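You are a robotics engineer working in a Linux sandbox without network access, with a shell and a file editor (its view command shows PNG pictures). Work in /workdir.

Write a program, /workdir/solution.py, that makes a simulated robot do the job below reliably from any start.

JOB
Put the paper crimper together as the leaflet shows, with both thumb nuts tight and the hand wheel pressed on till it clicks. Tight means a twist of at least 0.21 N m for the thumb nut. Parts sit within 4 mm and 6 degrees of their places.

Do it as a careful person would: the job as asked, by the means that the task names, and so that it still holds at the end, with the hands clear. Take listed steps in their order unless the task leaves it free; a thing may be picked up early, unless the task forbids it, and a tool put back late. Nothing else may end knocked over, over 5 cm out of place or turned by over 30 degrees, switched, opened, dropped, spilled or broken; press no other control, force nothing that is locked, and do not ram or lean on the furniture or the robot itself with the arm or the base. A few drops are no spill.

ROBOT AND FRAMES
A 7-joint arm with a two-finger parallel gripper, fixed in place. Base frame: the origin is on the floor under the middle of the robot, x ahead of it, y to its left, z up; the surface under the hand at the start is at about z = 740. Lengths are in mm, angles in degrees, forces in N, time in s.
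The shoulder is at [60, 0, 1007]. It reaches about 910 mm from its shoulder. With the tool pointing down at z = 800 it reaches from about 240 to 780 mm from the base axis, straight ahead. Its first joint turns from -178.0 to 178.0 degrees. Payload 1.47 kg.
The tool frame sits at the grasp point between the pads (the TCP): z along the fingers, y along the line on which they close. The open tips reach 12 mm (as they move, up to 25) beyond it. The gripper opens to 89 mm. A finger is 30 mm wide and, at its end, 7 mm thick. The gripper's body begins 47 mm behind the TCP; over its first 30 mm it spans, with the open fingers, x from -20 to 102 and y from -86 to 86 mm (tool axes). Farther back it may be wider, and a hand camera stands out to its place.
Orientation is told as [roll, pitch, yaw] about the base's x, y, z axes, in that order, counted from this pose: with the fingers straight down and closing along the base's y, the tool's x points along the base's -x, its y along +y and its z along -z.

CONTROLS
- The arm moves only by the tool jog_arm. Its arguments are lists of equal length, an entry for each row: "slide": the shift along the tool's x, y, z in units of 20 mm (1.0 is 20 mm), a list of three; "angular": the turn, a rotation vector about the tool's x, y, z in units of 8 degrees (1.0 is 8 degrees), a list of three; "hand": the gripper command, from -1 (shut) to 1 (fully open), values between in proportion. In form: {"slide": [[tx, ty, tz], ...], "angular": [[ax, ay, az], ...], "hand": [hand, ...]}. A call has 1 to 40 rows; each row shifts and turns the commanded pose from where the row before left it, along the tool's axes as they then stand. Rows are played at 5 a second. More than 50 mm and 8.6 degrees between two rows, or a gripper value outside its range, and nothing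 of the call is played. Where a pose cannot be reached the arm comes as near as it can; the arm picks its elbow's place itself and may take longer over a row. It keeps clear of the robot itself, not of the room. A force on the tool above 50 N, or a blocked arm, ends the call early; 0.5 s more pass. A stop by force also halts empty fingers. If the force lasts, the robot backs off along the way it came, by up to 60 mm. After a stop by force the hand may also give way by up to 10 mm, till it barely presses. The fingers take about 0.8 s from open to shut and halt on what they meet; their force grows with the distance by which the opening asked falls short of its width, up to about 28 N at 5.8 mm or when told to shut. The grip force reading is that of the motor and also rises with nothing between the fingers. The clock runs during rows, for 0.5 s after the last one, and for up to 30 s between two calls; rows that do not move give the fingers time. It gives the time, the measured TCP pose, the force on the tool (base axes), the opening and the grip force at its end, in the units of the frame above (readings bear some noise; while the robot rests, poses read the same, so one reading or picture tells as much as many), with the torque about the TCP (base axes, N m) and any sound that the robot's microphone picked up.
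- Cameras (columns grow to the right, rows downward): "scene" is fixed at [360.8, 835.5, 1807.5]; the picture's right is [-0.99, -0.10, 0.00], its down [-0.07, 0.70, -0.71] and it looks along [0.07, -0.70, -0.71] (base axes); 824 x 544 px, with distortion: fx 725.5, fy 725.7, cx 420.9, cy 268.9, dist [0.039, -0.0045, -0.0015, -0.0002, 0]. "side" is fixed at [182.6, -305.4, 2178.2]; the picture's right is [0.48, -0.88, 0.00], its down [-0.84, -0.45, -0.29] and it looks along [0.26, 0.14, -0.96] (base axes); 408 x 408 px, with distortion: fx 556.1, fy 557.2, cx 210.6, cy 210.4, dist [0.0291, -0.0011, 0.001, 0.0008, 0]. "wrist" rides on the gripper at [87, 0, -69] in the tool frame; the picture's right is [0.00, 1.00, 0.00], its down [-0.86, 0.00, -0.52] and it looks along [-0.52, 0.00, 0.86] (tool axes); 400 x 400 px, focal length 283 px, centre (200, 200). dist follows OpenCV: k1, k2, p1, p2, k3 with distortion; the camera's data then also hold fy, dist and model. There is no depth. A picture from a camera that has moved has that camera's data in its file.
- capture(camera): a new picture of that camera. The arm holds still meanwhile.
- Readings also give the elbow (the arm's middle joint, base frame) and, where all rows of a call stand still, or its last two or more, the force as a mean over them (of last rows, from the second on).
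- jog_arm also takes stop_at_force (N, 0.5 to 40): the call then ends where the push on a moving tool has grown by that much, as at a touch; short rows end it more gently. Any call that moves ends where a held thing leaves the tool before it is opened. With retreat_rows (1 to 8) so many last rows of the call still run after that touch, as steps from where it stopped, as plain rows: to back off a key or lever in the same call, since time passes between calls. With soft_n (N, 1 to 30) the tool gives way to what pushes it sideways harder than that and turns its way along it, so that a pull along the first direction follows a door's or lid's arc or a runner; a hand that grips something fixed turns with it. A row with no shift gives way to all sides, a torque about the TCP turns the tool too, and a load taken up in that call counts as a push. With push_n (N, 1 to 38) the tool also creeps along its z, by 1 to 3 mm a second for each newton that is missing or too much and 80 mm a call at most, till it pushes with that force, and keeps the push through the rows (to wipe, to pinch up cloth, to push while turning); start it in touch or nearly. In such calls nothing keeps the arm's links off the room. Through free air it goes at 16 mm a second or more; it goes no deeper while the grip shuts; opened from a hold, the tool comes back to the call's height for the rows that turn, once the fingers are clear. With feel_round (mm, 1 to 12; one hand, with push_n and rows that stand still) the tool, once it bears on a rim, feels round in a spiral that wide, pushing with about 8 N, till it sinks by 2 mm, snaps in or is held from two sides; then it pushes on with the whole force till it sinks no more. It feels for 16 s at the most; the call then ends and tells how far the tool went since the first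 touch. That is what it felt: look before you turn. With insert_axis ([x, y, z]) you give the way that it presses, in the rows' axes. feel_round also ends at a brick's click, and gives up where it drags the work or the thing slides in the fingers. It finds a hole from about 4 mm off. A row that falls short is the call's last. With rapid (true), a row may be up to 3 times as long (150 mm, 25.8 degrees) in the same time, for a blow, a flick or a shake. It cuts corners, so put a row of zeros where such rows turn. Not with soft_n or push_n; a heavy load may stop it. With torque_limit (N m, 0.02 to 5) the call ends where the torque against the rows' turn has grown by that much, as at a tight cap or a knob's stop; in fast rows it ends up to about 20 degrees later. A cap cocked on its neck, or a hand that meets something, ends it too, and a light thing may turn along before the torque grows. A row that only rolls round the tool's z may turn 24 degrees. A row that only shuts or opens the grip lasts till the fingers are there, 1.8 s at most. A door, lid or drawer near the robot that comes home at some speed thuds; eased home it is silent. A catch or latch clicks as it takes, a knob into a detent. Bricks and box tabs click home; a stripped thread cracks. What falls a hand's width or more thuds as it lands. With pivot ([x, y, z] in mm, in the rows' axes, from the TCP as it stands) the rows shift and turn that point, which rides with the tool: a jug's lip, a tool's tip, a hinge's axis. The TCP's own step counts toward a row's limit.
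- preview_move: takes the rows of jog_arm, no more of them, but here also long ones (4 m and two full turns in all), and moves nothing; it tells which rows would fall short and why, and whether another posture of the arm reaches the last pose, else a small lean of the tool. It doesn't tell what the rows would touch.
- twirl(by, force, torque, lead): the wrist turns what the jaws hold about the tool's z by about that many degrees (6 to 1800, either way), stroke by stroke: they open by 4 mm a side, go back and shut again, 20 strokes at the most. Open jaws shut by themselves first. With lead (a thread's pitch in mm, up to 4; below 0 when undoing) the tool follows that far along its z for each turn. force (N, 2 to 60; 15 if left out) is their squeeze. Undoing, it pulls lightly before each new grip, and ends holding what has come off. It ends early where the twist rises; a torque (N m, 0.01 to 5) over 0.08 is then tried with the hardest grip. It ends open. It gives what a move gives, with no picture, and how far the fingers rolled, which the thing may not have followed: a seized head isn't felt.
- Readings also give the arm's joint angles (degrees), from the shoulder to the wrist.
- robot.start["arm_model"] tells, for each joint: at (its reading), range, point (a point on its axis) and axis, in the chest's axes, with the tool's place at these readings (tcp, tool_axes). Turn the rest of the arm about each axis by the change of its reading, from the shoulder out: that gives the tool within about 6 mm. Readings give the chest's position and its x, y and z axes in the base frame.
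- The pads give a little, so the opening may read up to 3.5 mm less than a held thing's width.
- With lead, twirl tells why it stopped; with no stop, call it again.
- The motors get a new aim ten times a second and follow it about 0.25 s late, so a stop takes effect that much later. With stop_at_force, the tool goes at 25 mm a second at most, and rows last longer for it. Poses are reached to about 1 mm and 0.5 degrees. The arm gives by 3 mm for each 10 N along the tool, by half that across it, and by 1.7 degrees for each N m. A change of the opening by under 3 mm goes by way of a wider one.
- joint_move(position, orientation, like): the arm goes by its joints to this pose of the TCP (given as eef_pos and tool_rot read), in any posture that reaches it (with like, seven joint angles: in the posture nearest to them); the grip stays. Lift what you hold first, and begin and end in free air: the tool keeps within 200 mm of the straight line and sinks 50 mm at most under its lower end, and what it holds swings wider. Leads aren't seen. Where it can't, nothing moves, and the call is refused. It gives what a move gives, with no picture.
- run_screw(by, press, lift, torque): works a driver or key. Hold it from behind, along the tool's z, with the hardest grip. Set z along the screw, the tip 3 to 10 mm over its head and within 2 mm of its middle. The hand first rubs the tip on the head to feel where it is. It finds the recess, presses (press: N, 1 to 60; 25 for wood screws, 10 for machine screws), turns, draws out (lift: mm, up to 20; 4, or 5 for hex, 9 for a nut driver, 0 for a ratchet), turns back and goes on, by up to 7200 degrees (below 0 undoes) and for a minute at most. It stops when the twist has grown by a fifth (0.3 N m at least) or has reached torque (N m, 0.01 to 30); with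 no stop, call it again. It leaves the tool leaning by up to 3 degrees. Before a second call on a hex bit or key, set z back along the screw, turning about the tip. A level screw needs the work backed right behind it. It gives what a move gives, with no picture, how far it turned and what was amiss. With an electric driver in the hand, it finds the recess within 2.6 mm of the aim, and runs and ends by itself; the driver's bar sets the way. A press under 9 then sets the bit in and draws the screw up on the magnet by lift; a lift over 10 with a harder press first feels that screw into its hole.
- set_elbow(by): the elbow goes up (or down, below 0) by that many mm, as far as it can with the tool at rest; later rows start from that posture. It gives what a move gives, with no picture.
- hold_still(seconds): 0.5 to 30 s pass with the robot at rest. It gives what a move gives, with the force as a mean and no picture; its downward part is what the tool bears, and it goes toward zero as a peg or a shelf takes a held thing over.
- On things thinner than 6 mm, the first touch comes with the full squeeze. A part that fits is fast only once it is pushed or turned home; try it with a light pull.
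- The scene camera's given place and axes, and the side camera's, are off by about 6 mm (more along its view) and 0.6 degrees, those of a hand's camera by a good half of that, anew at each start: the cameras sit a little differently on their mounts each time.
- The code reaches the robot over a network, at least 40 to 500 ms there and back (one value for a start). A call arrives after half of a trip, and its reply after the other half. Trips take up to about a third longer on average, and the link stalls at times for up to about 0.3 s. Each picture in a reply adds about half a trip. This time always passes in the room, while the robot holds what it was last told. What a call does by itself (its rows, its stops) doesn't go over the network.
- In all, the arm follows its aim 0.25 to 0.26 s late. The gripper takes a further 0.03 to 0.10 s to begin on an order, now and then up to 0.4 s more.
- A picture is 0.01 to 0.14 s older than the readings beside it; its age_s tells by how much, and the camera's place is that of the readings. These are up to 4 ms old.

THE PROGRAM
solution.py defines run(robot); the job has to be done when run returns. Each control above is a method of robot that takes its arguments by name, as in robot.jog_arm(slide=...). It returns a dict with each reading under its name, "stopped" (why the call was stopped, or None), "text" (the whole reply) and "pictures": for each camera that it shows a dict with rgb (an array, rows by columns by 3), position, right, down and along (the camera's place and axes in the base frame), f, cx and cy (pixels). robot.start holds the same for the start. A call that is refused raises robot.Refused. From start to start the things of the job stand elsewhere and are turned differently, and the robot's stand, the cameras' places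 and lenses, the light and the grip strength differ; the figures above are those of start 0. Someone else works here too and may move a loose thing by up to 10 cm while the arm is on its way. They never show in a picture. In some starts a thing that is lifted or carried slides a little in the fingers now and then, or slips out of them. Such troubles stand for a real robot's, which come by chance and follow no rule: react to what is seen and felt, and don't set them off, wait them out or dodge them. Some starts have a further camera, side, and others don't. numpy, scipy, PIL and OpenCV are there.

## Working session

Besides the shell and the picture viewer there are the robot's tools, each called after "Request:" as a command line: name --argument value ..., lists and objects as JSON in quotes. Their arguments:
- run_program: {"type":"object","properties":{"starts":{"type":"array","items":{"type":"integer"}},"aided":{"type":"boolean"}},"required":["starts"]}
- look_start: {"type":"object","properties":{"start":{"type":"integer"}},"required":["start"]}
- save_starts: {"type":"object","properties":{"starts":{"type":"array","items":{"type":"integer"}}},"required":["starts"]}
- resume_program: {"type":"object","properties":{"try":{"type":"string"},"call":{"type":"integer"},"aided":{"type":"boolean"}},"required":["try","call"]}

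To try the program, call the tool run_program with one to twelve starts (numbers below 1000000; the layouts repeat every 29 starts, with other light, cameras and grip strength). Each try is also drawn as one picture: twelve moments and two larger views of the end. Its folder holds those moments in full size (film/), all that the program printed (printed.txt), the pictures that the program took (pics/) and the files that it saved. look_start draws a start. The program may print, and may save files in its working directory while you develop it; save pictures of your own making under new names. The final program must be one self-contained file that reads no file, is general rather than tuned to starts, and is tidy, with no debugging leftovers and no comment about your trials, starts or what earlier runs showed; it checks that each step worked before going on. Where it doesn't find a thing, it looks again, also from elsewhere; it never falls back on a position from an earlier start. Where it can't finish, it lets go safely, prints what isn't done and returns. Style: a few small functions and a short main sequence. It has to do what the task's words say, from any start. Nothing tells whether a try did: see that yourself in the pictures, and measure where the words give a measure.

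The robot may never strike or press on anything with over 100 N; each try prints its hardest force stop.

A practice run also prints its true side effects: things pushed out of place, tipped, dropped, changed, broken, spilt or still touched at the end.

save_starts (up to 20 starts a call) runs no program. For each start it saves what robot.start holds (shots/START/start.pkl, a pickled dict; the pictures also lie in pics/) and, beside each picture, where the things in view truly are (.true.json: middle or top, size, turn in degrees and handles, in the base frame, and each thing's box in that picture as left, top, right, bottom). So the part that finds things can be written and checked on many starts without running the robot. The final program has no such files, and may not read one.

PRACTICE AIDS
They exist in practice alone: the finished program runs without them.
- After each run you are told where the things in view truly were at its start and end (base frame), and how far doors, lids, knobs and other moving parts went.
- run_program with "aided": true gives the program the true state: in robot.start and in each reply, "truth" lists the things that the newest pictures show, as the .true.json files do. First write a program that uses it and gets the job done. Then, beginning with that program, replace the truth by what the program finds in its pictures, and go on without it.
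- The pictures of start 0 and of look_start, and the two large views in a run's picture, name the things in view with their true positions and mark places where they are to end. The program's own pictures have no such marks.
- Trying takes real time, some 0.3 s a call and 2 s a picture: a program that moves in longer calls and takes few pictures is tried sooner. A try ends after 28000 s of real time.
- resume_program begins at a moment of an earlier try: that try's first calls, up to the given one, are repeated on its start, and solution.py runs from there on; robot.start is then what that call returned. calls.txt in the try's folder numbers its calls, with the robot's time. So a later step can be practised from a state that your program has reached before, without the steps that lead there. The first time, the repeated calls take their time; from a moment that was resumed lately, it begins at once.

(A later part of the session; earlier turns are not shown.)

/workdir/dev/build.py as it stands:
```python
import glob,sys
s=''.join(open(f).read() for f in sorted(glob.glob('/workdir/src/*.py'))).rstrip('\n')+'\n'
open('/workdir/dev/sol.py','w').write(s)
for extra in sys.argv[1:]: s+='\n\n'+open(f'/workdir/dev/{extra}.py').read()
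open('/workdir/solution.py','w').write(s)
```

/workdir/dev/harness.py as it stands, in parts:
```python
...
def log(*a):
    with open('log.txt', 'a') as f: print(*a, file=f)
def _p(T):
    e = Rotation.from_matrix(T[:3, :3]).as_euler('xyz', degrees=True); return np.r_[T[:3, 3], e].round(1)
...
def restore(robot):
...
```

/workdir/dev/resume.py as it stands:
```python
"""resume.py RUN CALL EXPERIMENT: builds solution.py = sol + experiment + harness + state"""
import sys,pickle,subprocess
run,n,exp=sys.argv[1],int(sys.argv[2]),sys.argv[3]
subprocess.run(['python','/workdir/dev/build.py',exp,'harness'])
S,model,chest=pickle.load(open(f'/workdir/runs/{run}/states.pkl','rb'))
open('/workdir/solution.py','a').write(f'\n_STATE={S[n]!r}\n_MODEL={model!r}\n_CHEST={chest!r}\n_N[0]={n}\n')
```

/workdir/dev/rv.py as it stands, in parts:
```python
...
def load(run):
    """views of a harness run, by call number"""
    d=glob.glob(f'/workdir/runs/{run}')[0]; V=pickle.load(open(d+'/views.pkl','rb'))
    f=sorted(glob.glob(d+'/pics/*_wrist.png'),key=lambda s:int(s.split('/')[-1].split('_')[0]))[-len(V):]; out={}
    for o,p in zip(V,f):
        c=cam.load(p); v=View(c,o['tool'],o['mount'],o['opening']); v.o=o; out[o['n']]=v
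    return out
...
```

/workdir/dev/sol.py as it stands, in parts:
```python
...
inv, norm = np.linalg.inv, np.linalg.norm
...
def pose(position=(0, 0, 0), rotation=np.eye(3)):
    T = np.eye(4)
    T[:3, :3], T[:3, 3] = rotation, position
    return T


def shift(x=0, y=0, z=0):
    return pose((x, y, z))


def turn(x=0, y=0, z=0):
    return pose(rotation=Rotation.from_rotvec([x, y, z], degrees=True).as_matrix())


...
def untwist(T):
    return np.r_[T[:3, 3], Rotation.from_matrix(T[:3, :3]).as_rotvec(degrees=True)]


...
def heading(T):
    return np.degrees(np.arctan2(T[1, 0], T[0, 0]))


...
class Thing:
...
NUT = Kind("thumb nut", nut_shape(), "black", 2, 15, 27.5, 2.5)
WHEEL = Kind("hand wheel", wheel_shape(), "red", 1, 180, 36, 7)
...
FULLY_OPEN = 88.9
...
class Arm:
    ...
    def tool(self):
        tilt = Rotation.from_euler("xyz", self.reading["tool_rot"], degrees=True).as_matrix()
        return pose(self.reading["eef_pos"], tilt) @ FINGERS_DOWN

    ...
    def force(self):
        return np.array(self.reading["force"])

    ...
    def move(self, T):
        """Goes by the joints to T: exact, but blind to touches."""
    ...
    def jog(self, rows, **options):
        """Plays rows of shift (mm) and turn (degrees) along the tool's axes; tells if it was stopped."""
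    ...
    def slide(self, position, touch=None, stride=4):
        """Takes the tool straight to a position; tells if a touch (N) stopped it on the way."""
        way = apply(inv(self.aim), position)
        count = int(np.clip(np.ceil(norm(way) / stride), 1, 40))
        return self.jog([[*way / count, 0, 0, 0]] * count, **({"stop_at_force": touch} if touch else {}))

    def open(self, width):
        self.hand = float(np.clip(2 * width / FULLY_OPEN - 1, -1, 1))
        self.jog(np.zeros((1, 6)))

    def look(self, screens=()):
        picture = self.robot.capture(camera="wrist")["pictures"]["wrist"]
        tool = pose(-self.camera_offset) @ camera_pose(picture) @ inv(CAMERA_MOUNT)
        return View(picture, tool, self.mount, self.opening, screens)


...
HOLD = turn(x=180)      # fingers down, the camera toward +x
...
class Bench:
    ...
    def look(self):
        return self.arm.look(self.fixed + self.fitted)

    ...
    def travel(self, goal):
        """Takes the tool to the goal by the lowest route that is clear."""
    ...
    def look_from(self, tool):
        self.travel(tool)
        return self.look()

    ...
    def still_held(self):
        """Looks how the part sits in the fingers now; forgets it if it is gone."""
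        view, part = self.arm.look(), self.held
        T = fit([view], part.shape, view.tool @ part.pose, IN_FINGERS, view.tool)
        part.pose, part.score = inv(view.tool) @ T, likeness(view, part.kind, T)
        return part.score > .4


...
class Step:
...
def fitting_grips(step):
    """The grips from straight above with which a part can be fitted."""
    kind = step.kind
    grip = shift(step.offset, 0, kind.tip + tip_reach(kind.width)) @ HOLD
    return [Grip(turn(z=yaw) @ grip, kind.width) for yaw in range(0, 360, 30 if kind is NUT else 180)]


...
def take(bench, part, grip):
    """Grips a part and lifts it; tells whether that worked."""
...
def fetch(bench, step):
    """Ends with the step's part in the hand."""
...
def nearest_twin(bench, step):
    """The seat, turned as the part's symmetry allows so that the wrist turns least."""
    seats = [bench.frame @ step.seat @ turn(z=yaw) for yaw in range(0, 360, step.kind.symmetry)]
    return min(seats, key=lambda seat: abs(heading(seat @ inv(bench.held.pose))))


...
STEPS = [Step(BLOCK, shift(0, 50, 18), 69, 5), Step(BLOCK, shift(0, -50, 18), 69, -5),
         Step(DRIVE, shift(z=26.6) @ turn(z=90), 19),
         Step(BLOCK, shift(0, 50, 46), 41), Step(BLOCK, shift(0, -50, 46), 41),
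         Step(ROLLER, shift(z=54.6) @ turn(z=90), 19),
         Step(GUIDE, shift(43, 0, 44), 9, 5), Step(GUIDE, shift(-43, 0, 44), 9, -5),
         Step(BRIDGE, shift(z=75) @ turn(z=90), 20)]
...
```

```bash
cd /workdir; d=$(ls -d runs/*_start3 | tail -1); echo $d; grep "still_held\|stopped\|=====" $d/log.txt | cut -c1-150 | awk '!(/still_held/ && p==1){print} {p=/still_held/}'| head -42; tail -16 $d/log.txt | cut -c1-420
```

```text
runs/010_start3
   @24 fetch ===== bearing block
   @27 still_held True bearing block [ -4.58  -0.18  38.5    0.    -0.   180.  ] 0.62
#32 t56 jog_a 17x[-0.   0.  67.5] w0 {'stop_at_force': 6} -> [622.7, -109.4, 796.6] [-0.1, -0.1, 179.9] F[-0.6, 0.0, -0.3] w18.3 stopped in row 17: th
   @44 fetch ===== bearing block
   @47 still_held True bearing block [ 4.46 -0.15 39.4   0.    0.   -0.  ] 0.75
#52 t82 jog_a 17x[-0.   0.  67.5] w0 {'stop_at_force': 6} -> [613.4, -209.6, 801.1] [0.0, 0.3, -179.8] F[0.3, 0.5, 1.1] w18.4 stopped in row 17: the f
   @65 fetch ===== drive roller
   @68 still_held True drive roller [  -0.08    0.05   30.92   -0.     -0.   -180.  ] 0.57
   @84 fetch ===== bearing block
   @87 still_held True bearing block [   0.48   -0.05   39.     -0.      0.   -180.  ] 0.73
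   @104 fetch ===== bearing block
   @107 still_held True bearing block [ -0.38  -0.11  38.4   -0.    -0.   180.  ] 0.72
   @124 fetch ===== top roller
   @127 still_held True top roller [ 0.25 -0.1  30.82  0.    0.   -0.  ] 0.57
   @144 fetch ===== paper guide
   @147 still_held True paper guide [-5.87 -0.13 23.8  -0.   -0.    0.  ] 0.82
   @164 fetch ===== paper guide
   @167 still_held True paper guide [ 4.61 -0.13 24.2   0.   -0.   -0.  ] 0.82
   @183 fetch ===== bridge plate
   @186 still_held True bridge plate [-0.24 -0.16 29.9   0.   -0.   -0.  ] 0.66
   @203 fetch ===== thumb nut
   @206 still_held True thumb nut [-1.05  0.   27.2   0.   -0.   90.  ] 0.60
#205 t267 joint err [ 0.1 -0.1  0. ] -> [639.2, -209.6, 887.2] [-0.1, 0.0, -179.9] F[0.1, 0.2, 0.5] w25.9 
   @206 still_held True thumb nut [-1.05  0.   27.2   0.   -0.   90.  ] 0.60
goal [ 640.1 -209.5  862.2 -180.    -0.     0. ]
#207 t268 joint err [0.2 0.2 0.1] -> [640.3, -209.3, 880.3] [-0.1, 0.0, -179.8] F[0.0, -0.3, -0.4] w25.9 
#208 t269 joint err [0.3 0.2 0.4] -> [640.4, -209.3, 876.6] [-0.1, 0.0, -179.8] F[0.0, -0.4, -0.1] w25.9 
#209 t270 joint err [-0.1  0.3 -0.6] -> [640.0, -209.2, 873.6] [-0.1, 0.0, -179.8] F[0.2, 0.2, -0.2] w25.9 
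#210 t271 joint err [0.  0.1 0. ] -> [640.1, -209.4, 873.2] [-0.1, 0.0, -179.8] F[-0.3, 0.0, -0.2] w25.9 
#211 t272 joint err [0.  0.1 0.9] -> [640.1, -209.4, 873.1] [-0.1, 0.0, -179.8] F[-1.1, 0.4, 1.7] w25.9 
#212 t272 joint err [-0.1  0.1 -0.4] -> [640.0, -209.4, 870.8] [-0.1, 0.0, -179.8] F[-0.1, 0.6, -0.4] w25.9 
#213 t273 joint err [-0.2  0.1  0.6] -> [639.9, -209.4, 870.8] [-0.1, 0.0, -179.8] F[0.0, 0.3, 0.3] w25.9 
#215 t292 twirl {'by': 360, 'force': 15, 'torque': 0.25, 'lead': 1.5} -> [638.8, -210.0, 866.8] [0.2, 0.0, -0.2] F[-0.3, 0.6, -0.8] w38.8 fingers rolled: 360.0 strokes: 3 [0.03, 0.02, -0.01]
#217 t320 twirl {'by': 360, 'force': 15, 'torque': 0.25, 'lead': 1.5} -> [639.1, -209.9, 866.2] [0.0, -0.3, -0.1] F[-1.3, -0.6, -1.1] w39.1 fingers rolled: 360.0 strokes: 3 [0.0, 0.02, -0.03]
#219 t347 twirl {'by': 360, 'force': 15, 'torque': 0.25, 'lead': 1.5} -> [639.0, -210.0, 865.3] [0.1, -0.1, -0.5] F[0.0, 0.5, -0.1] w38.8 fingers rolled: 360.0 strokes: 3 [-0.01, 0.02, -0.01]
#221 t375 twirl {'by': 360, 'force': 15, 'torque': 0.25, 'lead': 1.5} -> [638.7, -210.0, 864.8] [0.2, 0.3, -0.8] F[-0.7, -0.6, -0.3] w39.1 fingers rolled: 360.0 strokes: 3 [-0.03, 0.0, -0.01]
#223 t402 twirl {'by': 360, 'force': 15, 'torque': 0.25, 'lead': 1.5} -> [639.5, -210.3, 863.6] [0.3, -0.1, -1.0] F[0.2, 0.4, -0.4] w39.1 fingers rolled: 360.0 strokes: 3 [0.0, -0.01, -0.02]
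#225 t430 twirl {'by': 360, 'force': 15, 'torque': 0.25, 'lead': 1.5} -> [639.3, -210.1, 863.0] [0.1, -0.5, -0.9] F[-0.3, 0.0, 0.4] w39.1 fingers rolled: 360.0 strokes: 3 [-0.02, -0.01, -0.01]
```

```bash
cd /workdir; cat > dev/e2.py <<'E'
def experiment(robot):
    bench = restore(robot); arm = bench.arm
    for k in range(3):
        arm.reading = robot.twirl(by=720, force=15, torque=.32, lead=.8)
        if 'rolled: 720' not in arm.reading['text']: break
    log(arm.reading['text'])
    arm.aim = arm.tool; arm.hand = 2 * arm.opening / FULLY_OPEN - 1; bench.held = None
    bench.look()
    arm.slide(arm.tool[:3, 3] + (0, 0, 45), stride=10)
    bench.fitted.append(Thing(NUT.shape, bench.frame @ shift(21, -50, 95), NUT))
    step = Step(NUT, shift(-21, 50, 95), 12)
    fetch(bench, step)
    seat = nearest_twin(bench, step)
    bench.travel(shift(z=25) @ seat @ inv(bench.held.pose))
    bench.look()
    goal = seat @ inv(bench.held.pose)
    log('goal', _p(goal))
    for z in (14, 9):
        arm.move(shift(z=z) @ goal)
    arm.slide(goal[:3, 3], touch=3, stride=1)
    for k in range(3):
        arm.reading = robot.twirl(by=1800, force=15, torque=.32, lead=.8)
        if 'rolled: 1800' not in arm.reading['text']: break
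    arm.aim = arm.tool; arm.hand = 2 * arm.opening / FULLY_OPEN - 1; bench.held = None
    bench.look()
    arm.slide(arm.tool[:3, 3] + (0, 0, 45), stride=10)
    bench.fitted.append(Thing(NUT.shape, seat, NUT))
    wheel = next(p for p in bench.loose if p.kind is WHEEL)
    if heading(wheel.pose) > 0: wheel.pose = wheel.pose @ turn(z=180)
    arm.open(88.9)
    bench.look_from(wheel.pose @ turn(z=180) @ shift(0, 0, 85) @ HOLD)
    bench.look_from(bench.frame @ turn(z=-90) @ shift(90, 0, 110) @ HOLD)
    step = Step(WHEEL, shift(0, -81, 22.6) @ turn(z=-90), 14, 6)
    take(bench, wheel, fitting_grips(step)[0])
    seat = bench.frame @ step.seat
    bench.travel(seat @ shift(x=30, z=10) @ inv(bench.held.pose))
    arm.move(seat @ shift(x=22) @ inv(bench.held.pose))
    bench.still_held()
E
python dev/resume.py 010_start3 225 e2; tail -3 runs/010_start3/calls.txt
```

```text
224 402.2 s capture
225 429.8 s twirl
226 429.9 s capture
```

Request:
resume_program --try "010_start3" --call 225

```text
start 3: the program ran to its end; ended at 573 s after 40 calls; force stops 0; side effects: cr wheel is still touched; picture: runs/011_start3/film.png
truly, at the start (base frame, mm): bearing block middle [496.0, 74.0, 754.0], turned 129.0 degrees; bearing block middle [700.0, -42.0, 754.0], turned 101.0 degrees; bearing block middle [733.0, -115.0, 754.0], turned 9.0 degrees; bearing block middle [731.0, 143.0, 754.0], turned -51.0 degrees; drive roller middle [553.0, 35.0, 761.0], turned -180.0 degrees; top roller middle [617.0, 45.0, 761.0], turned -180.0 degrees; paper guide middle [646.0, -378.0, 748.0], turned -92.0 degrees; paper guide middle [468.0, -478.0, 748.0], turned 97.0 degrees; bridge plate middle [468.0, -139.0, 750.0], turned -5.0 degrees; thumb nut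 middle [682.0, -279.0, 747.0], turned -13.0 degrees; thumb nut middle [640.0, -57.0, 747.0], turned -139.0 degrees; hand wheel middle [581.0, -304.0, 758.0], turned 70.0 degrees
truly, at the end (base frame, mm): bearing block middle [618.0, -110.0, 772.0], turned -90.0 degrees; bearing block middle [619.0, -209.0, 772.0], turned 90.0 degrees; bearing block middle [618.0, -110.0, 800.0], turned 90.0 degrees; bearing block middle [619.0, -209.0, 800.0], turned 90.0 degrees; drive roller middle [618.0, -170.0, 780.0], turned -180.0 degrees; top roller middle [618.0, -159.0, 808.0], turned 0.0 degrees; paper guide middle [576.0, -160.0, 792.0], turned -90.0 degrees; paper guide middle [661.0, -160.0, 792.0], turned 90.0 degrees; bridge plate middle [618.0, -160.0, 825.0], turned -90.0 degrees; thumb nut middle [597.0, -110.0, 845.0], turned -11.0 degrees; thumb nut middle [639.0, -210.0, 842.0], turned -108.0 degrees; hand wheel middle [618.0, -263.0, 781.0], turned 168.0 degrees; leaflet middle [878.0, -177.0, 873.0], turned -89.0 degrees; roller rest middle [584.0, 45.0, 751.0], turned -90.0 degrees
```

```bash
cd /workdir; d=$(ls -d runs/*_start3* | tail -1); echo $d; grep -v "joint err" $d/log.txt | cut -c1-330
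```

```text
runs/011_start3
#226 t460 twirl {'by': 720, 'force': 15, 'torque': 0.32, 'lead': 0.8} -> [638.6, -209.8, 864.9] [0.1, 0.8, 139.8] F[-0.2, 0.5, -1.2] w40.2 fingers rolled: 203.0 strokes: 4 stopped: the twist at the wrist rose to the torque asked for [-0.01, -0.05, 0.03]
time: 460.4
eef_pos: [638.6, -209.8, 864.9]
tool_rot: [0.1, 0.8, 139.8]
force: [-0.2, 0.5, -1.2]
mean force: [0.02, -0.07, -0.01]
wrist_torque: [-0.01, -0.05, 0.03]
gripper_width: 40.2
grip_force: 0.1
joint angles: [-12.5, 33.5, -9.3, 88.4, 5.7, 57.9, 16.9]
elbow: [258.7, -51.3, 1221.3]
chest position: [0.1, -0.1, 1007.1]
chest axes: [[1.0, 0.0, 0.0], [0.0, 1.0, 0.0], [0.0, 0.0, 1.0]]
fingers rolled: 203.0
strokes: 4
stopped: the twist at the wrist rose to the torque asked for
#228 t462 jog_a 5x[  0.6   0.1 -45. ] w40  -> [638.5, -210.0, 909.8] [0.1, 0.8, 139.8] F[-0.3, -0.1, -0.1] w40.2 
   @228 choose_grip thumb nut [ 681.9 -279.   740.    -0.    -0.    12.2] -> (array([ 681.9, -279. ,  767.3,   -0. ,    0. ,  162.2]), 9.3)
#229 t464 jog_a 1x[0. 0. 0.] w42  -> [638.6, -209.8, 909.5] [0.1, 0.8, 139.8] F[0.2, -0.5, 0.4] w41.2 
   @232 recheck True thumb nut [ 681.7 -278.7  740.    -0.    -0.     9.6]
#234 t470 jog_a 10x[-0.  -0.  38.5] w42 {'stop_at_force': 5} -> [681.5, -278.2, 768.8] [0.0, 0.1, 159.5] F[0.3, -0.4, 0.6] w41.2 
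#236 t472 jog_a 1x[0. 0. 0.] w0  -> [681.6, -278.5, 767.5] [0.0, 0.1, 159.5] F[-0.1, -0.6, -0.2] w27.5 
#237 t474 jog_a 4x[  0.   0. -55.] w0  -> [681.5, -278.3, 823.2] [0.0, 0.1, 159.5] F[-0.7, 0.1, -0.2] w27.5 
   @237 fetch ===== thumb nut
goal [ 596.8 -109.5  862.5 -180.    -0.     0. ]
#243 t480 jog_a 10x[-0.  0.  9.] w0 {'stop_at_force': 3} -> [596.5, -109.9, 868.2] [0.0, 0.1, 179.9] F[-0.1, -0.7, 0.1] w27.5 stopped in row 5: the force on the tool changed by as much as was asked 
#244 t542 twirl {'by': 1800, 'force': 15, 'torque': 0.32, 'lead': 0.8} -> [597.6, -110.3, 865.9] [0.6, -0.6, -20.4] F[-0.1, 0.6, 0.7] w41.1 fingers rolled: 1100.0 strokes: 7 [-0.01, -0.01, -0.01]
#246 t544 jog_a 5x[ -0.5   0.5 -45. ] w41  -> [597.5, -110.1, 910.7] [0.5, -0.6, -20.4] F[-0.3, -0.2, -0.4] w41.1 
#247 t545 jog_a 1x[0. 0. 0.] w89  -> [597.5, -110.1, 910.7] [0.5, -0.6, -20.4] F[0.3, -0.4, 0.6] w89.1 
#255 t561 jog_a 1x[0. 0. 0.] w50  -> [617.8, -249.1, 849.8] [-0.1, -0.1, 90.1] F[-0.3, -0.7, -0.6] w49.7 
   @257 recheck True hand wheel [ 581.  -304.   739.8   -0.     0.  -109.8]
#259 t567 jog_a 10x[ 0.  -0.  38.5] w50 {'stop_at_force': 5} -> [578.7, -309.4, 771.8] [0.0, 0.2, 70.2] F[0.7, 0.8, -0.1] w49.7 
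#261 t569 jog_a 1x[0. 0. 0.] w0  -> [578.7, -309.0, 770.6] [0.0, 0.2, 70.2] F[0.2, 0.0, -0.6] w36.1 
#262 t571 jog_a 4x[ -0.   0. -55.] w0  -> [578.7, -309.8, 827.1] [0.1, 0.0, 70.2] F[0.6, 0.7, -0.4] w36.1 
   @265 still_held True hand wheel [-6.46 -0.14 30.77 -0.   -0.    0.  ] 0.73
```

```bash
cd /workdir/dev; python rv.py 011_start3 227,241,245,250,254,257,265 2 70,80,330,360; python -c "
from rv import *
print(list(load('011_start3')))"
```

```text
[227, 232, 240, 245, 250, 254, 257, 265]
```

View /workdir/v/a.png

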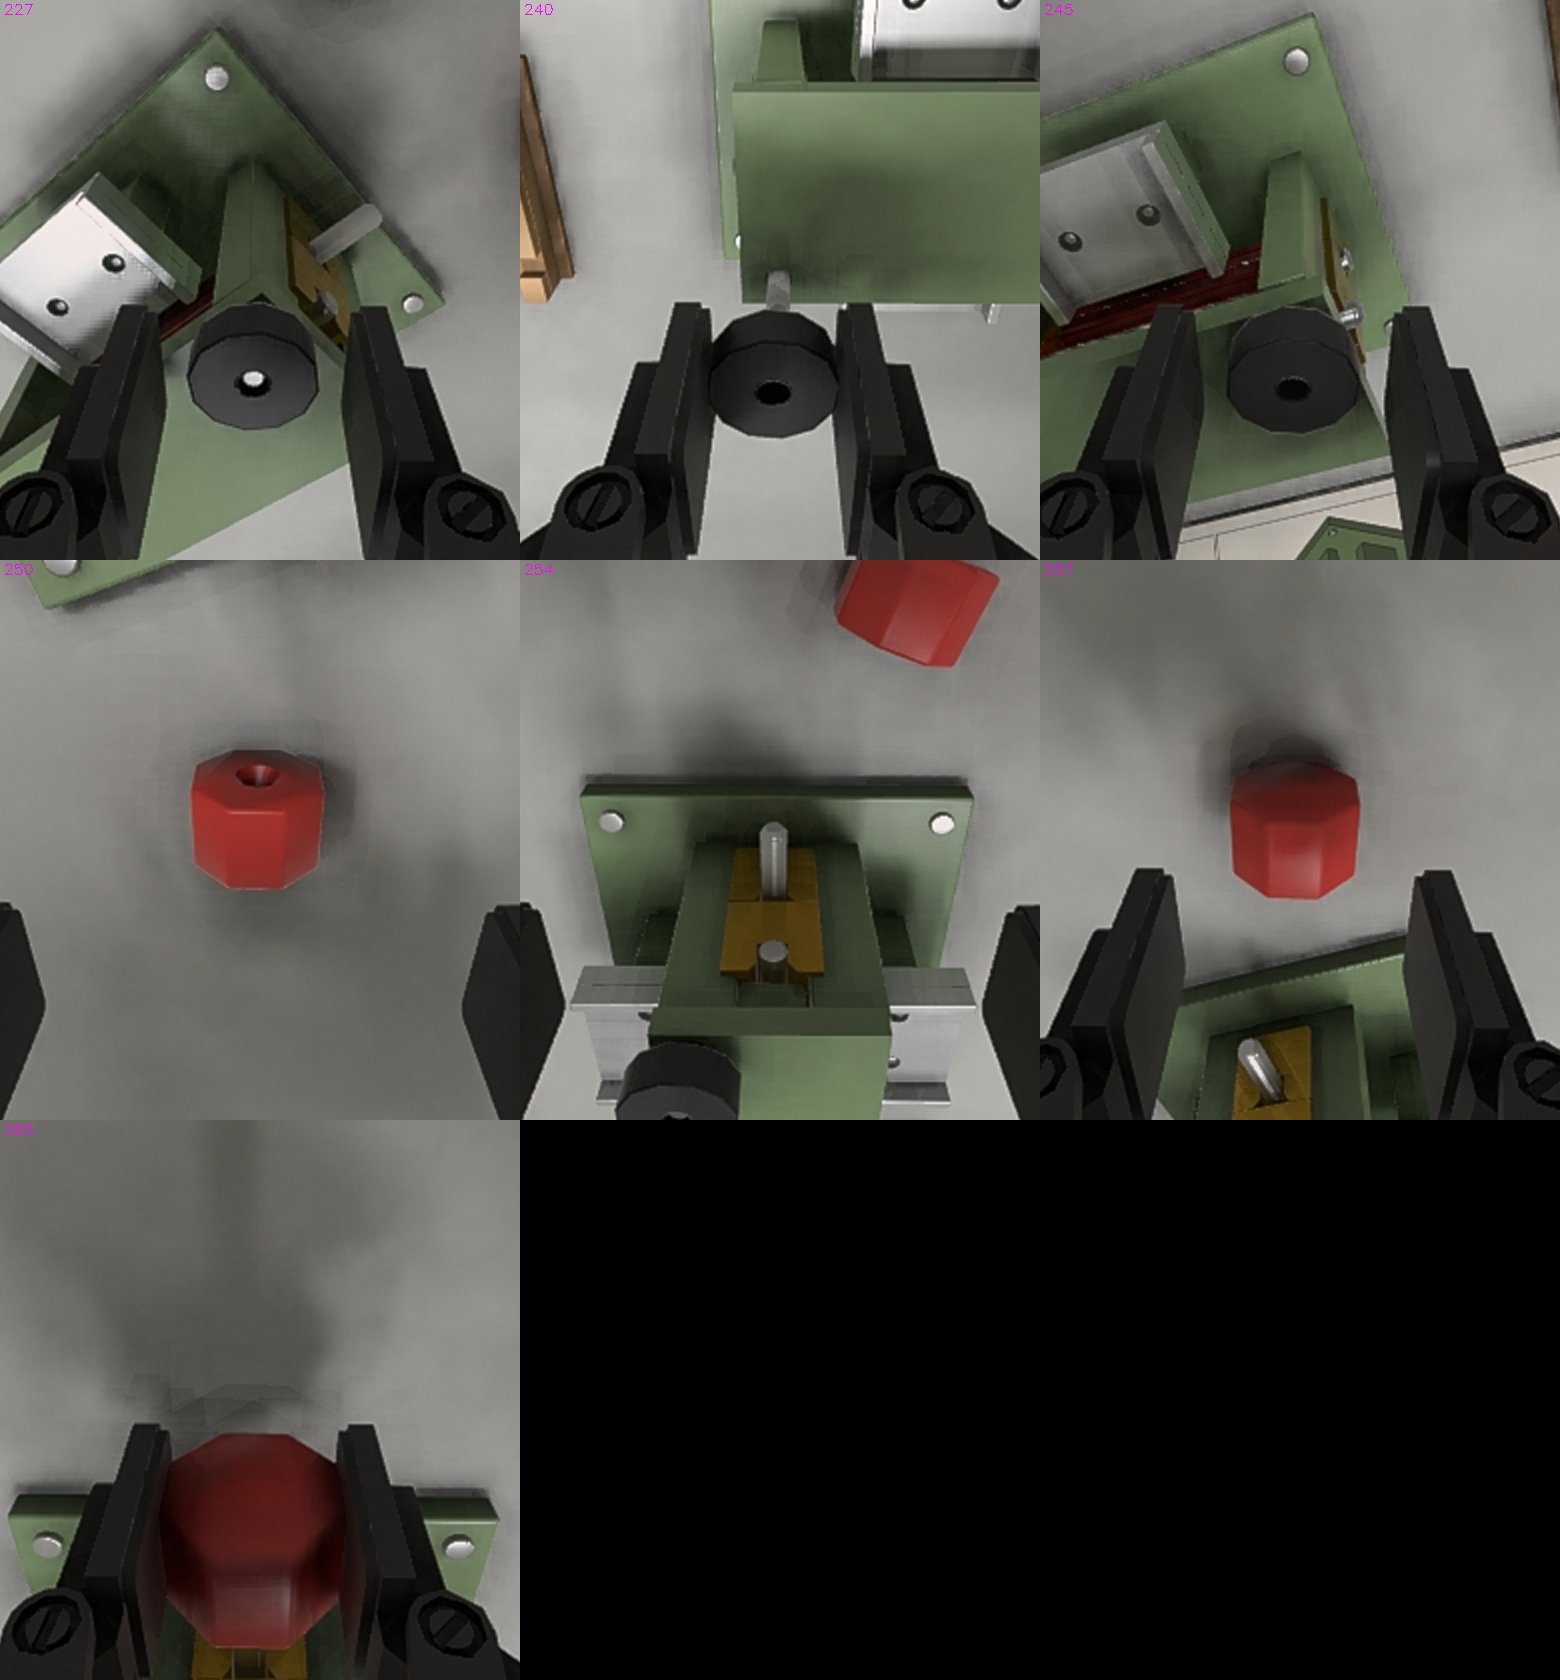

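```bash
cd /workdir; cat > dev/e3.py <<'E'
def experiment(robot):
    bench = restore(robot); arm = bench.arm
    seat = bench.frame @ shift(0, -81, 22.6) @ turn(z=-90)
    for x in (18, 15, 13, 11, 9, 7, 5, 3, 1, -1, -3, -5, -7, -9, -11):
        arm.move(seat @ shift(x=x) @ inv(bench.held.pose))
        log('x', x)
        if arm.force[1] < -32: break
    bench.still_held()
    arm.move(arm.tool @ shift(x=3))
    arm.move(arm.tool @ shift(x=3))
    arm.open(50)
    arm.slide(arm.tool[:3, 3] + (0, -15, 55), stride=10)
    bench.look()
    bench.held = None
    bench.look_from(bench.frame @ shift(10, -85, 130) @ HOLD)
E
python dev/resume.py 011_start3 265 e3; head -3 runs/011_start3/calls.txt;  tail -3 runs/011_start3/calls.txt
```

```text
1 3.1 s joint_move
2 3.1 s capture
3 5.1 s joint_move
263 571.8 s joint_move
264 572.6 s joint_move
265 572.6 s capture
```

Request:
resume_program --try "011_start3" --call 264

```text
start 3: the program ran to its end; ended at 591 s after 24 calls; force stops 0; side effects: cr nut1 is still touched; picture: runs/012_start3/film.png
truly, at the start (base frame, mm): bearing block middle [496.0, 74.0, 754.0], turned 129.0 degrees; bearing block middle [700.0, -42.0, 754.0], turned 101.0 degrees; bearing block middle [733.0, -115.0, 754.0], turned 9.0 degrees; bearing block middle [731.0, 143.0, 754.0], turned -51.0 degrees; drive roller middle [553.0, 35.0, 761.0], turned -180.0 degrees; top roller middle [617.0, 45.0, 761.0], turned -180.0 degrees; paper guide middle [646.0, -378.0, 748.0], turned -92.0 degrees; paper guide middle [468.0, -478.0, 748.0], turned 97.0 degrees; bridge plate middle [468.0, -139.0, 750.0], turned -5.0 degrees; thumb nut middle [682.0, -279.0, 747.0], turned -13.0 degrees; thumb nut middle [640.0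, -57.0, 747.0], turned -139.0 degrees; hand wheel middle [581.0, -304.0, 758.0], turned 70.0 degrees
truly, at the end (base frame, mm): bearing block middle [618.0, -109.0, 772.0], turned -90.0 degrees; bearing block middle [618.0, -211.0, 772.0], turned 90.0 degrees; bearing block middle [618.0, -109.0, 800.0], turned 90.0 degrees; bearing block middle [618.0, -211.0, 800.0], turned 90.0 degrees; drive roller middle [618.0, -172.0, 780.0], turned 180.0 degrees; top roller middle [618.0, -159.0, 808.0], turned 0.0 degrees; paper guide middle [576.0, -160.0, 792.0], turned -90.0 degrees; paper guide middle [661.0, -160.0, 792.0], turned 90.0 degrees; bridge plate middle [618.0, -160.0, 825.0], turned -90.0 degrees; thumb nut middle [597.0, -110.0, 845.0], turned -11.0 degrees; thumb nut middle [639.0, -210.0, 842.0], turned -108.0 degrees; hand wheel middle [618.0, -243.0, 780.0], turned 0.0 degrees; leaflet middle [878.0, -177.0, 873.0], turned -89.0 degrees; roller rest middle [584.0, 45.0, 751.0], turned -90.0 degrees
```

```bash
cd /workdir; d=$(ls -d runs/*_start3* | tail -1); echo $d; grep -v "^x" $d/log.txt | cut -c1-250
```

```text
runs/012_start3
#266 t572 joint err [ 0.3 -0.2  0.1] -> [618.2, -265.1, 793.5] [-0.1, 0.2, 90.0] F[-0.3, -0.3, 0.1] w35.9 
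#267 t572 joint err [-0.2 -0.2  0.3] -> [617.7, -262.1, 793.7] [-0.1, 0.2, 89.9] F[-1.1, 0.6, 0.2] w35.9 
#268 t573 joint err [ 0.5 -0.1  0.1] -> [618.4, -260.0, 793.5] [-0.1, 0.2, 89.9] F[0.2, -0.3, -0.3] w35.9 
#269 t574 joint err [ 0.2  0.2 -0.1] -> [618.1, -257.7, 793.3] [-0.1, 0.2, 90.0] F[0.2, -0.5, 0.1] w35.9 
#270 t575 joint err [ 0.2  0.5 -0.2] -> [618.1, -255.4, 793.2] [-0.1, 0.2, 90.0] F[0.0, -0.7, -0.1] w35.9 
#271 t576 joint err [ 0.4 -0.1  0.4] -> [618.3, -254.0, 793.8] [-0.1, 0.2, 90.0] F[0.5, 0.7, -1.3] w35.9 
#272 t576 joint err [-0.3  0.   0.1] -> [617.6, -251.9, 793.5] [-0.1, 0.2, 90.0] F[0.0, -0.7, -0.9] w35.9 
#273 t577 joint err [-0.1 -0.1 -0.5] -> [617.8, -250.0, 792.9] [-0.1, 0.2, 89.9] F[0.0, 0.1, 0.2] w35.9 
#274 t578 joint err [ 0.5  0.  -0.1] -> [618.4, -247.9, 793.3] [-0.1, 0.2, 90.0] F[-0.2, 0.7, -0.5] w35.9 
#275 t579 joint err [-0.5 -0.3  0.3] -> [617.4, -246.2, 793.7] [-0.1, 0.2, 89.9] F[0.8, 0.2, -0.7] w35.9 
#276 t580 joint err [-0.1 -0.6  0.1] -> [617.8, -244.5, 793.5] [-0.1, 0.2, 89.9] F[-0.1, -1.8, -1.0] w35.9 
#277 t580 joint err [-0.2 -2.5  0.2] -> [617.7, -244.4, 793.6] [-0.1, 0.2, 89.7] F[0.1, -4.3, -0.9] w35.9 
#278 t581 joint err [-0.4 -4.   0. ] -> [617.5, -243.9, 793.4] [0.0, -0.2, 89.4] F[3.5, -7.1, -3.5] w35.9 heard: snap 
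#279 t582 joint err [-0.6 -5.9  0. ] -> [617.3, -243.8, 793.4] [0.1, -0.3, 89.3] F[3.2, -8.9, -3.0] w35.9 
#280 t582 joint err [-0.7 -7.8  0.1] -> [617.2, -243.7, 793.5] [0.1, -0.2, 89.1] F[4.4, -11.6, -3.7] w35.9 
   @281 still_held True hand wheel [-6.13 -0.13 30.77 -0.    0.   -0.  ] 0.75
#282 t584 joint err [0.5 0.9 0.1] -> [617.7, -245.8, 793.6] [0.1, -0.1, 89.2] F[-0.6, 0.2, -1.6] w35.9 
#283 t584 joint err [-0.1  0.6 -0.6] -> [617.6, -248.2, 793.0] [0.1, -0.1, 89.2] F[-0.5, 1.3, -1.0] w35.9 
#284 t585 jog_a 1x[0. 0. 0.] w50  -> [617.9, -249.1, 794.0] [0.1, -0.1, 89.2] F[0.9, -0.6, -0.3] w50.1 
#285 t587 jog_a 6x[ 15.2  -0.4 -55.4] w50  -> [618.0, -264.5, 848.9] [0.1, -0.1, 89.1] F[-0.2, -0.3, -0.5] w50.1 
#287 t588 joint err [ 0.   0.5 -0.9] -> [618.0, -264.0, 869.1] [0.2, -0.1, 89.2] F[0.0, -0.2, -0.5] w50.1 
#288 t591 joint err [0.8 0.4 2.5] -> [628.8, -244.1, 872.5] [-0.2, 0.2, -179.7] F[2.3, 0.5, 3.1] w50.6 
```

```bash
cd /workdir
cat > dev/e4.py <<'E'
def experiment(robot):
    bench = restore(robot); arm = bench.arm
    step = STEPS[0]; seat = nearest_twin(bench, step); goal = seat @ inv(bench.held.pose)
    for off, opt in [((1.8, 0), dict(soft_n=2, stop_at_force=8)), ((-2.2, 0), dict(soft_n=2, stop_at_force=8)), ((-1.8, 0), dict(stop_at_force=12)), ((0, 1.5), dict(soft_n=2, stop_at_force=8)),
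                     ((0, 1.5), dict(push_n=8, feel_round=3)), ((3.5, -1.5), dict(push_n=8, feel_round=4))]:
        log('---', off, opt)
        arm.move(shift(*off, 71) @ goal)
        if 'push_n' in opt: arm.jog(np.zeros((3, 6)), **opt)
        else: arm.jog([[0, 0, 3, 0, 0, 0]] * 10, **opt)
        log('rel', untwist(arm.tool @ inv(goal) @ pose(goal[:3, 3])) - np.r_[goal[:3, 3], 0, 0, 0])
        arm.aim = arm.tool
        arm.slide(np.r_[arm.tool[:2, 3], goal[2, 3] + 74], stride=4)
        bench.still_held()
E
python dev/resume.py 010_start3 29 e4
```

```text
(no output)
```

Request:
resume_program --try "010_start3" --call 29

```text
start 3: the program ran to its end; ended at 101 s after 24 calls; force stops 0; side effects: cr block0 is still touched; picture: runs/013_start3/film.png
truly, at the start (base frame, mm): bearing block middle [496.0, 74.0, 754.0], turned 129.0 degrees; bearing block middle [700.0, -42.0, 754.0], turned 101.0 degrees; bearing block middle [733.0, -115.0, 754.0], turned 9.0 degrees; bearing block middle [731.0, 143.0, 754.0], turned -51.0 degrees; drive roller middle [553.0, 35.0, 761.0], turned -180.0 degrees; top roller middle [617.0, 45.0, 761.0], turned -180.0 degrees; paper guide middle [646.0, -378.0, 748.0], turned -92.0 degrees; paper guide middle [468.0, -478.0, 748.0], turned 97.0 degrees; bridge plate middle [468.0, -139.0, 750.0], turned -5.0 degrees; thumb nut middle [682.0, -279.0, 747.0], turned -13.0 degrees; thumb nut middle [640.0, -57.0, 747.0], turned -139.0 degrees; hand wheel middle [581.0, -304.0, 758.0], turned 70.0 degrees
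truly, at the end (base frame, mm): bearing block middle [620.0, -110.0, 846.0], turned -90.0 degrees; bearing block middle [700.0, -42.0, 754.0], turned 101.0 degrees; bearing block middle [733.0, -115.0, 754.0], turned 9.0 degrees; bearing block middle [731.0, 143.0, 754.0], turned -51.0 degrees; drive roller middle [553.0, 35.0, 761.0], turned -180.0 degrees; top roller middle [617.0, 45.0, 761.0], turned -180.0 degrees; paper guide middle [646.0, -378.0, 748.0], turned -92.0 degrees; paper guide middle [468.0, -478.0, 748.0], turned 97.0 degrees; bridge plate middle [468.0, -139.0, 750.0], turned -5.0 degrees; thumb nut middle [682.0, -279.0, 747.0], turned -13.0 degrees; thumb nut middle [640.0, -57.0, 747.0], turned -139.0 degrees; hand wheel middle [581.0, -304.0, 758.0], turned 70.0 degrees; roller rest middle [584.0, 45.0, 751.0], turned -90.0 degrees; leaflet middle [878.0, -177.0, 873.0], turned -89.0 degrees; teal straw middle [614.0, 211.0, 745.0], turned -90.0 degrees; blue straw middle [567.0, 215.0, 745.0], turned -91.0 degrees
```

```bash
cd /workdir; d=$(ls -d runs/*_start3* | tail -1); echo $d; grep -v "joint err\|\-[0-9. ]*\] w0  ->" $d/log.txt | cut -c1-390
```

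```text
runs/013_start3
--- (1.8, 0) {'soft_n': 2, 'stop_at_force': 8}
#31 t53 jog_a 10x[ 0.  0. 30.] w0 {'soft_n': 2, 'stop_at_force': 8} -> [624.0, -109.5, 863.1] [0.1, -0.1, 180.0] F[-2.5, 0.5, 0.1] w18.3 stopped in row 4: the force on the tool changed by as much as was asked 
rel [ 1.46  0.16 66.6  -0.1   0.1  -0.04]
   @33 still_held True bearing block [ -4.12  -0.22  38.5    0.    -0.   180.  ] 0.63
--- (-2.2, 0) {'soft_n': 2, 'stop_at_force': 8}
#35 t57 jog_a 10x[ 0.  0. 30.] w0 {'soft_n': 2, 'stop_at_force': 8} -> [621.4, -110.0, 836.8] [0.1, 0.0, -180.0] F[0.2, -0.8, -1.0] w18.3 
rel [-1.14 -0.34 40.3  -0.1  -0.   -0.04]
   @37 still_held True bearing block [ -4.1   -0.22  38.5    0.    -0.   180.  ] 0.63
--- (-1.8, 0) {'stop_at_force': 12}
#39 t63 jog_a 10x[ 0.  0. 30.] w0 {'stop_at_force': 12} -> [621.4, -109.9, 837.8] [0.1, 0.1, -180.0] F[2.9, -0.1, 0.4] w18.3 
rel [-1.14 -0.24 41.3  -0.1  -0.1  -0.04]
   @41 still_held True bearing block [ -4.1   -0.23  38.5    0.    -0.   180.  ] 0.64
--- (0, 1.5) {'soft_n': 2, 'stop_at_force': 8}
#43 t69 jog_a 10x[ 0.  0. 30.] w0 {'soft_n': 2, 'stop_at_force': 8} -> [622.6, -109.4, 837.3] [0.1, 0.0, -180.0] F[-0.4, -0.7, -1.9] w18.3 
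rel [ 0.06  0.26 40.8  -0.1  -0.   -0.04]
   @45 still_held True bearing block [ -4.1   -0.21  38.5    0.    -0.   180.  ] 0.64
--- (0, 1.5) {'push_n': 8, 'feel_round': 3}
#47 t83 jog_a 3x[0. 0. 0.] w0 {'push_n': 8, 'feel_round': 3} -> [621.5, -109.2, 797.0] [0.2, 0.9, 180.0] F[1.3, -0.7, 0.0] w18.3 the tool went since the first touch: [-1.4, 0.0, 0.2] stopped in row 3: it sank and bears again, or is held from two sides 
rel [-1.04  0.46  0.5  -0.2  -0.9  -0.04]
   @49 still_held True bearing block [ -4.12  -0.2   38.5    0.    -0.   180.  ] 0.63
--- (3.5, -1.5) {'push_n': 8, 'feel_round': 4}
#51 t96 jog_a 3x[0. 0. 0.] w0 {'push_n': 8, 'feel_round': 4} -> [622.8, -109.8, 796.9] [0.1, -0.4, -179.7] F[-0.3, 0.6, 0.6] w18.3 the tool went since the first touch: [-4.4, 1.6, -68.7] stopped in row 3: it sank and bears again, or is held from two sides 
rel [ 0.26 -0.14  0.4  -0.1   0.4   0.26]
   @53 still_held True bearing block [ -4.09  -0.17  38.5    0.    -0.   180.  ] 0.63grep: warning: stray \ before -
```

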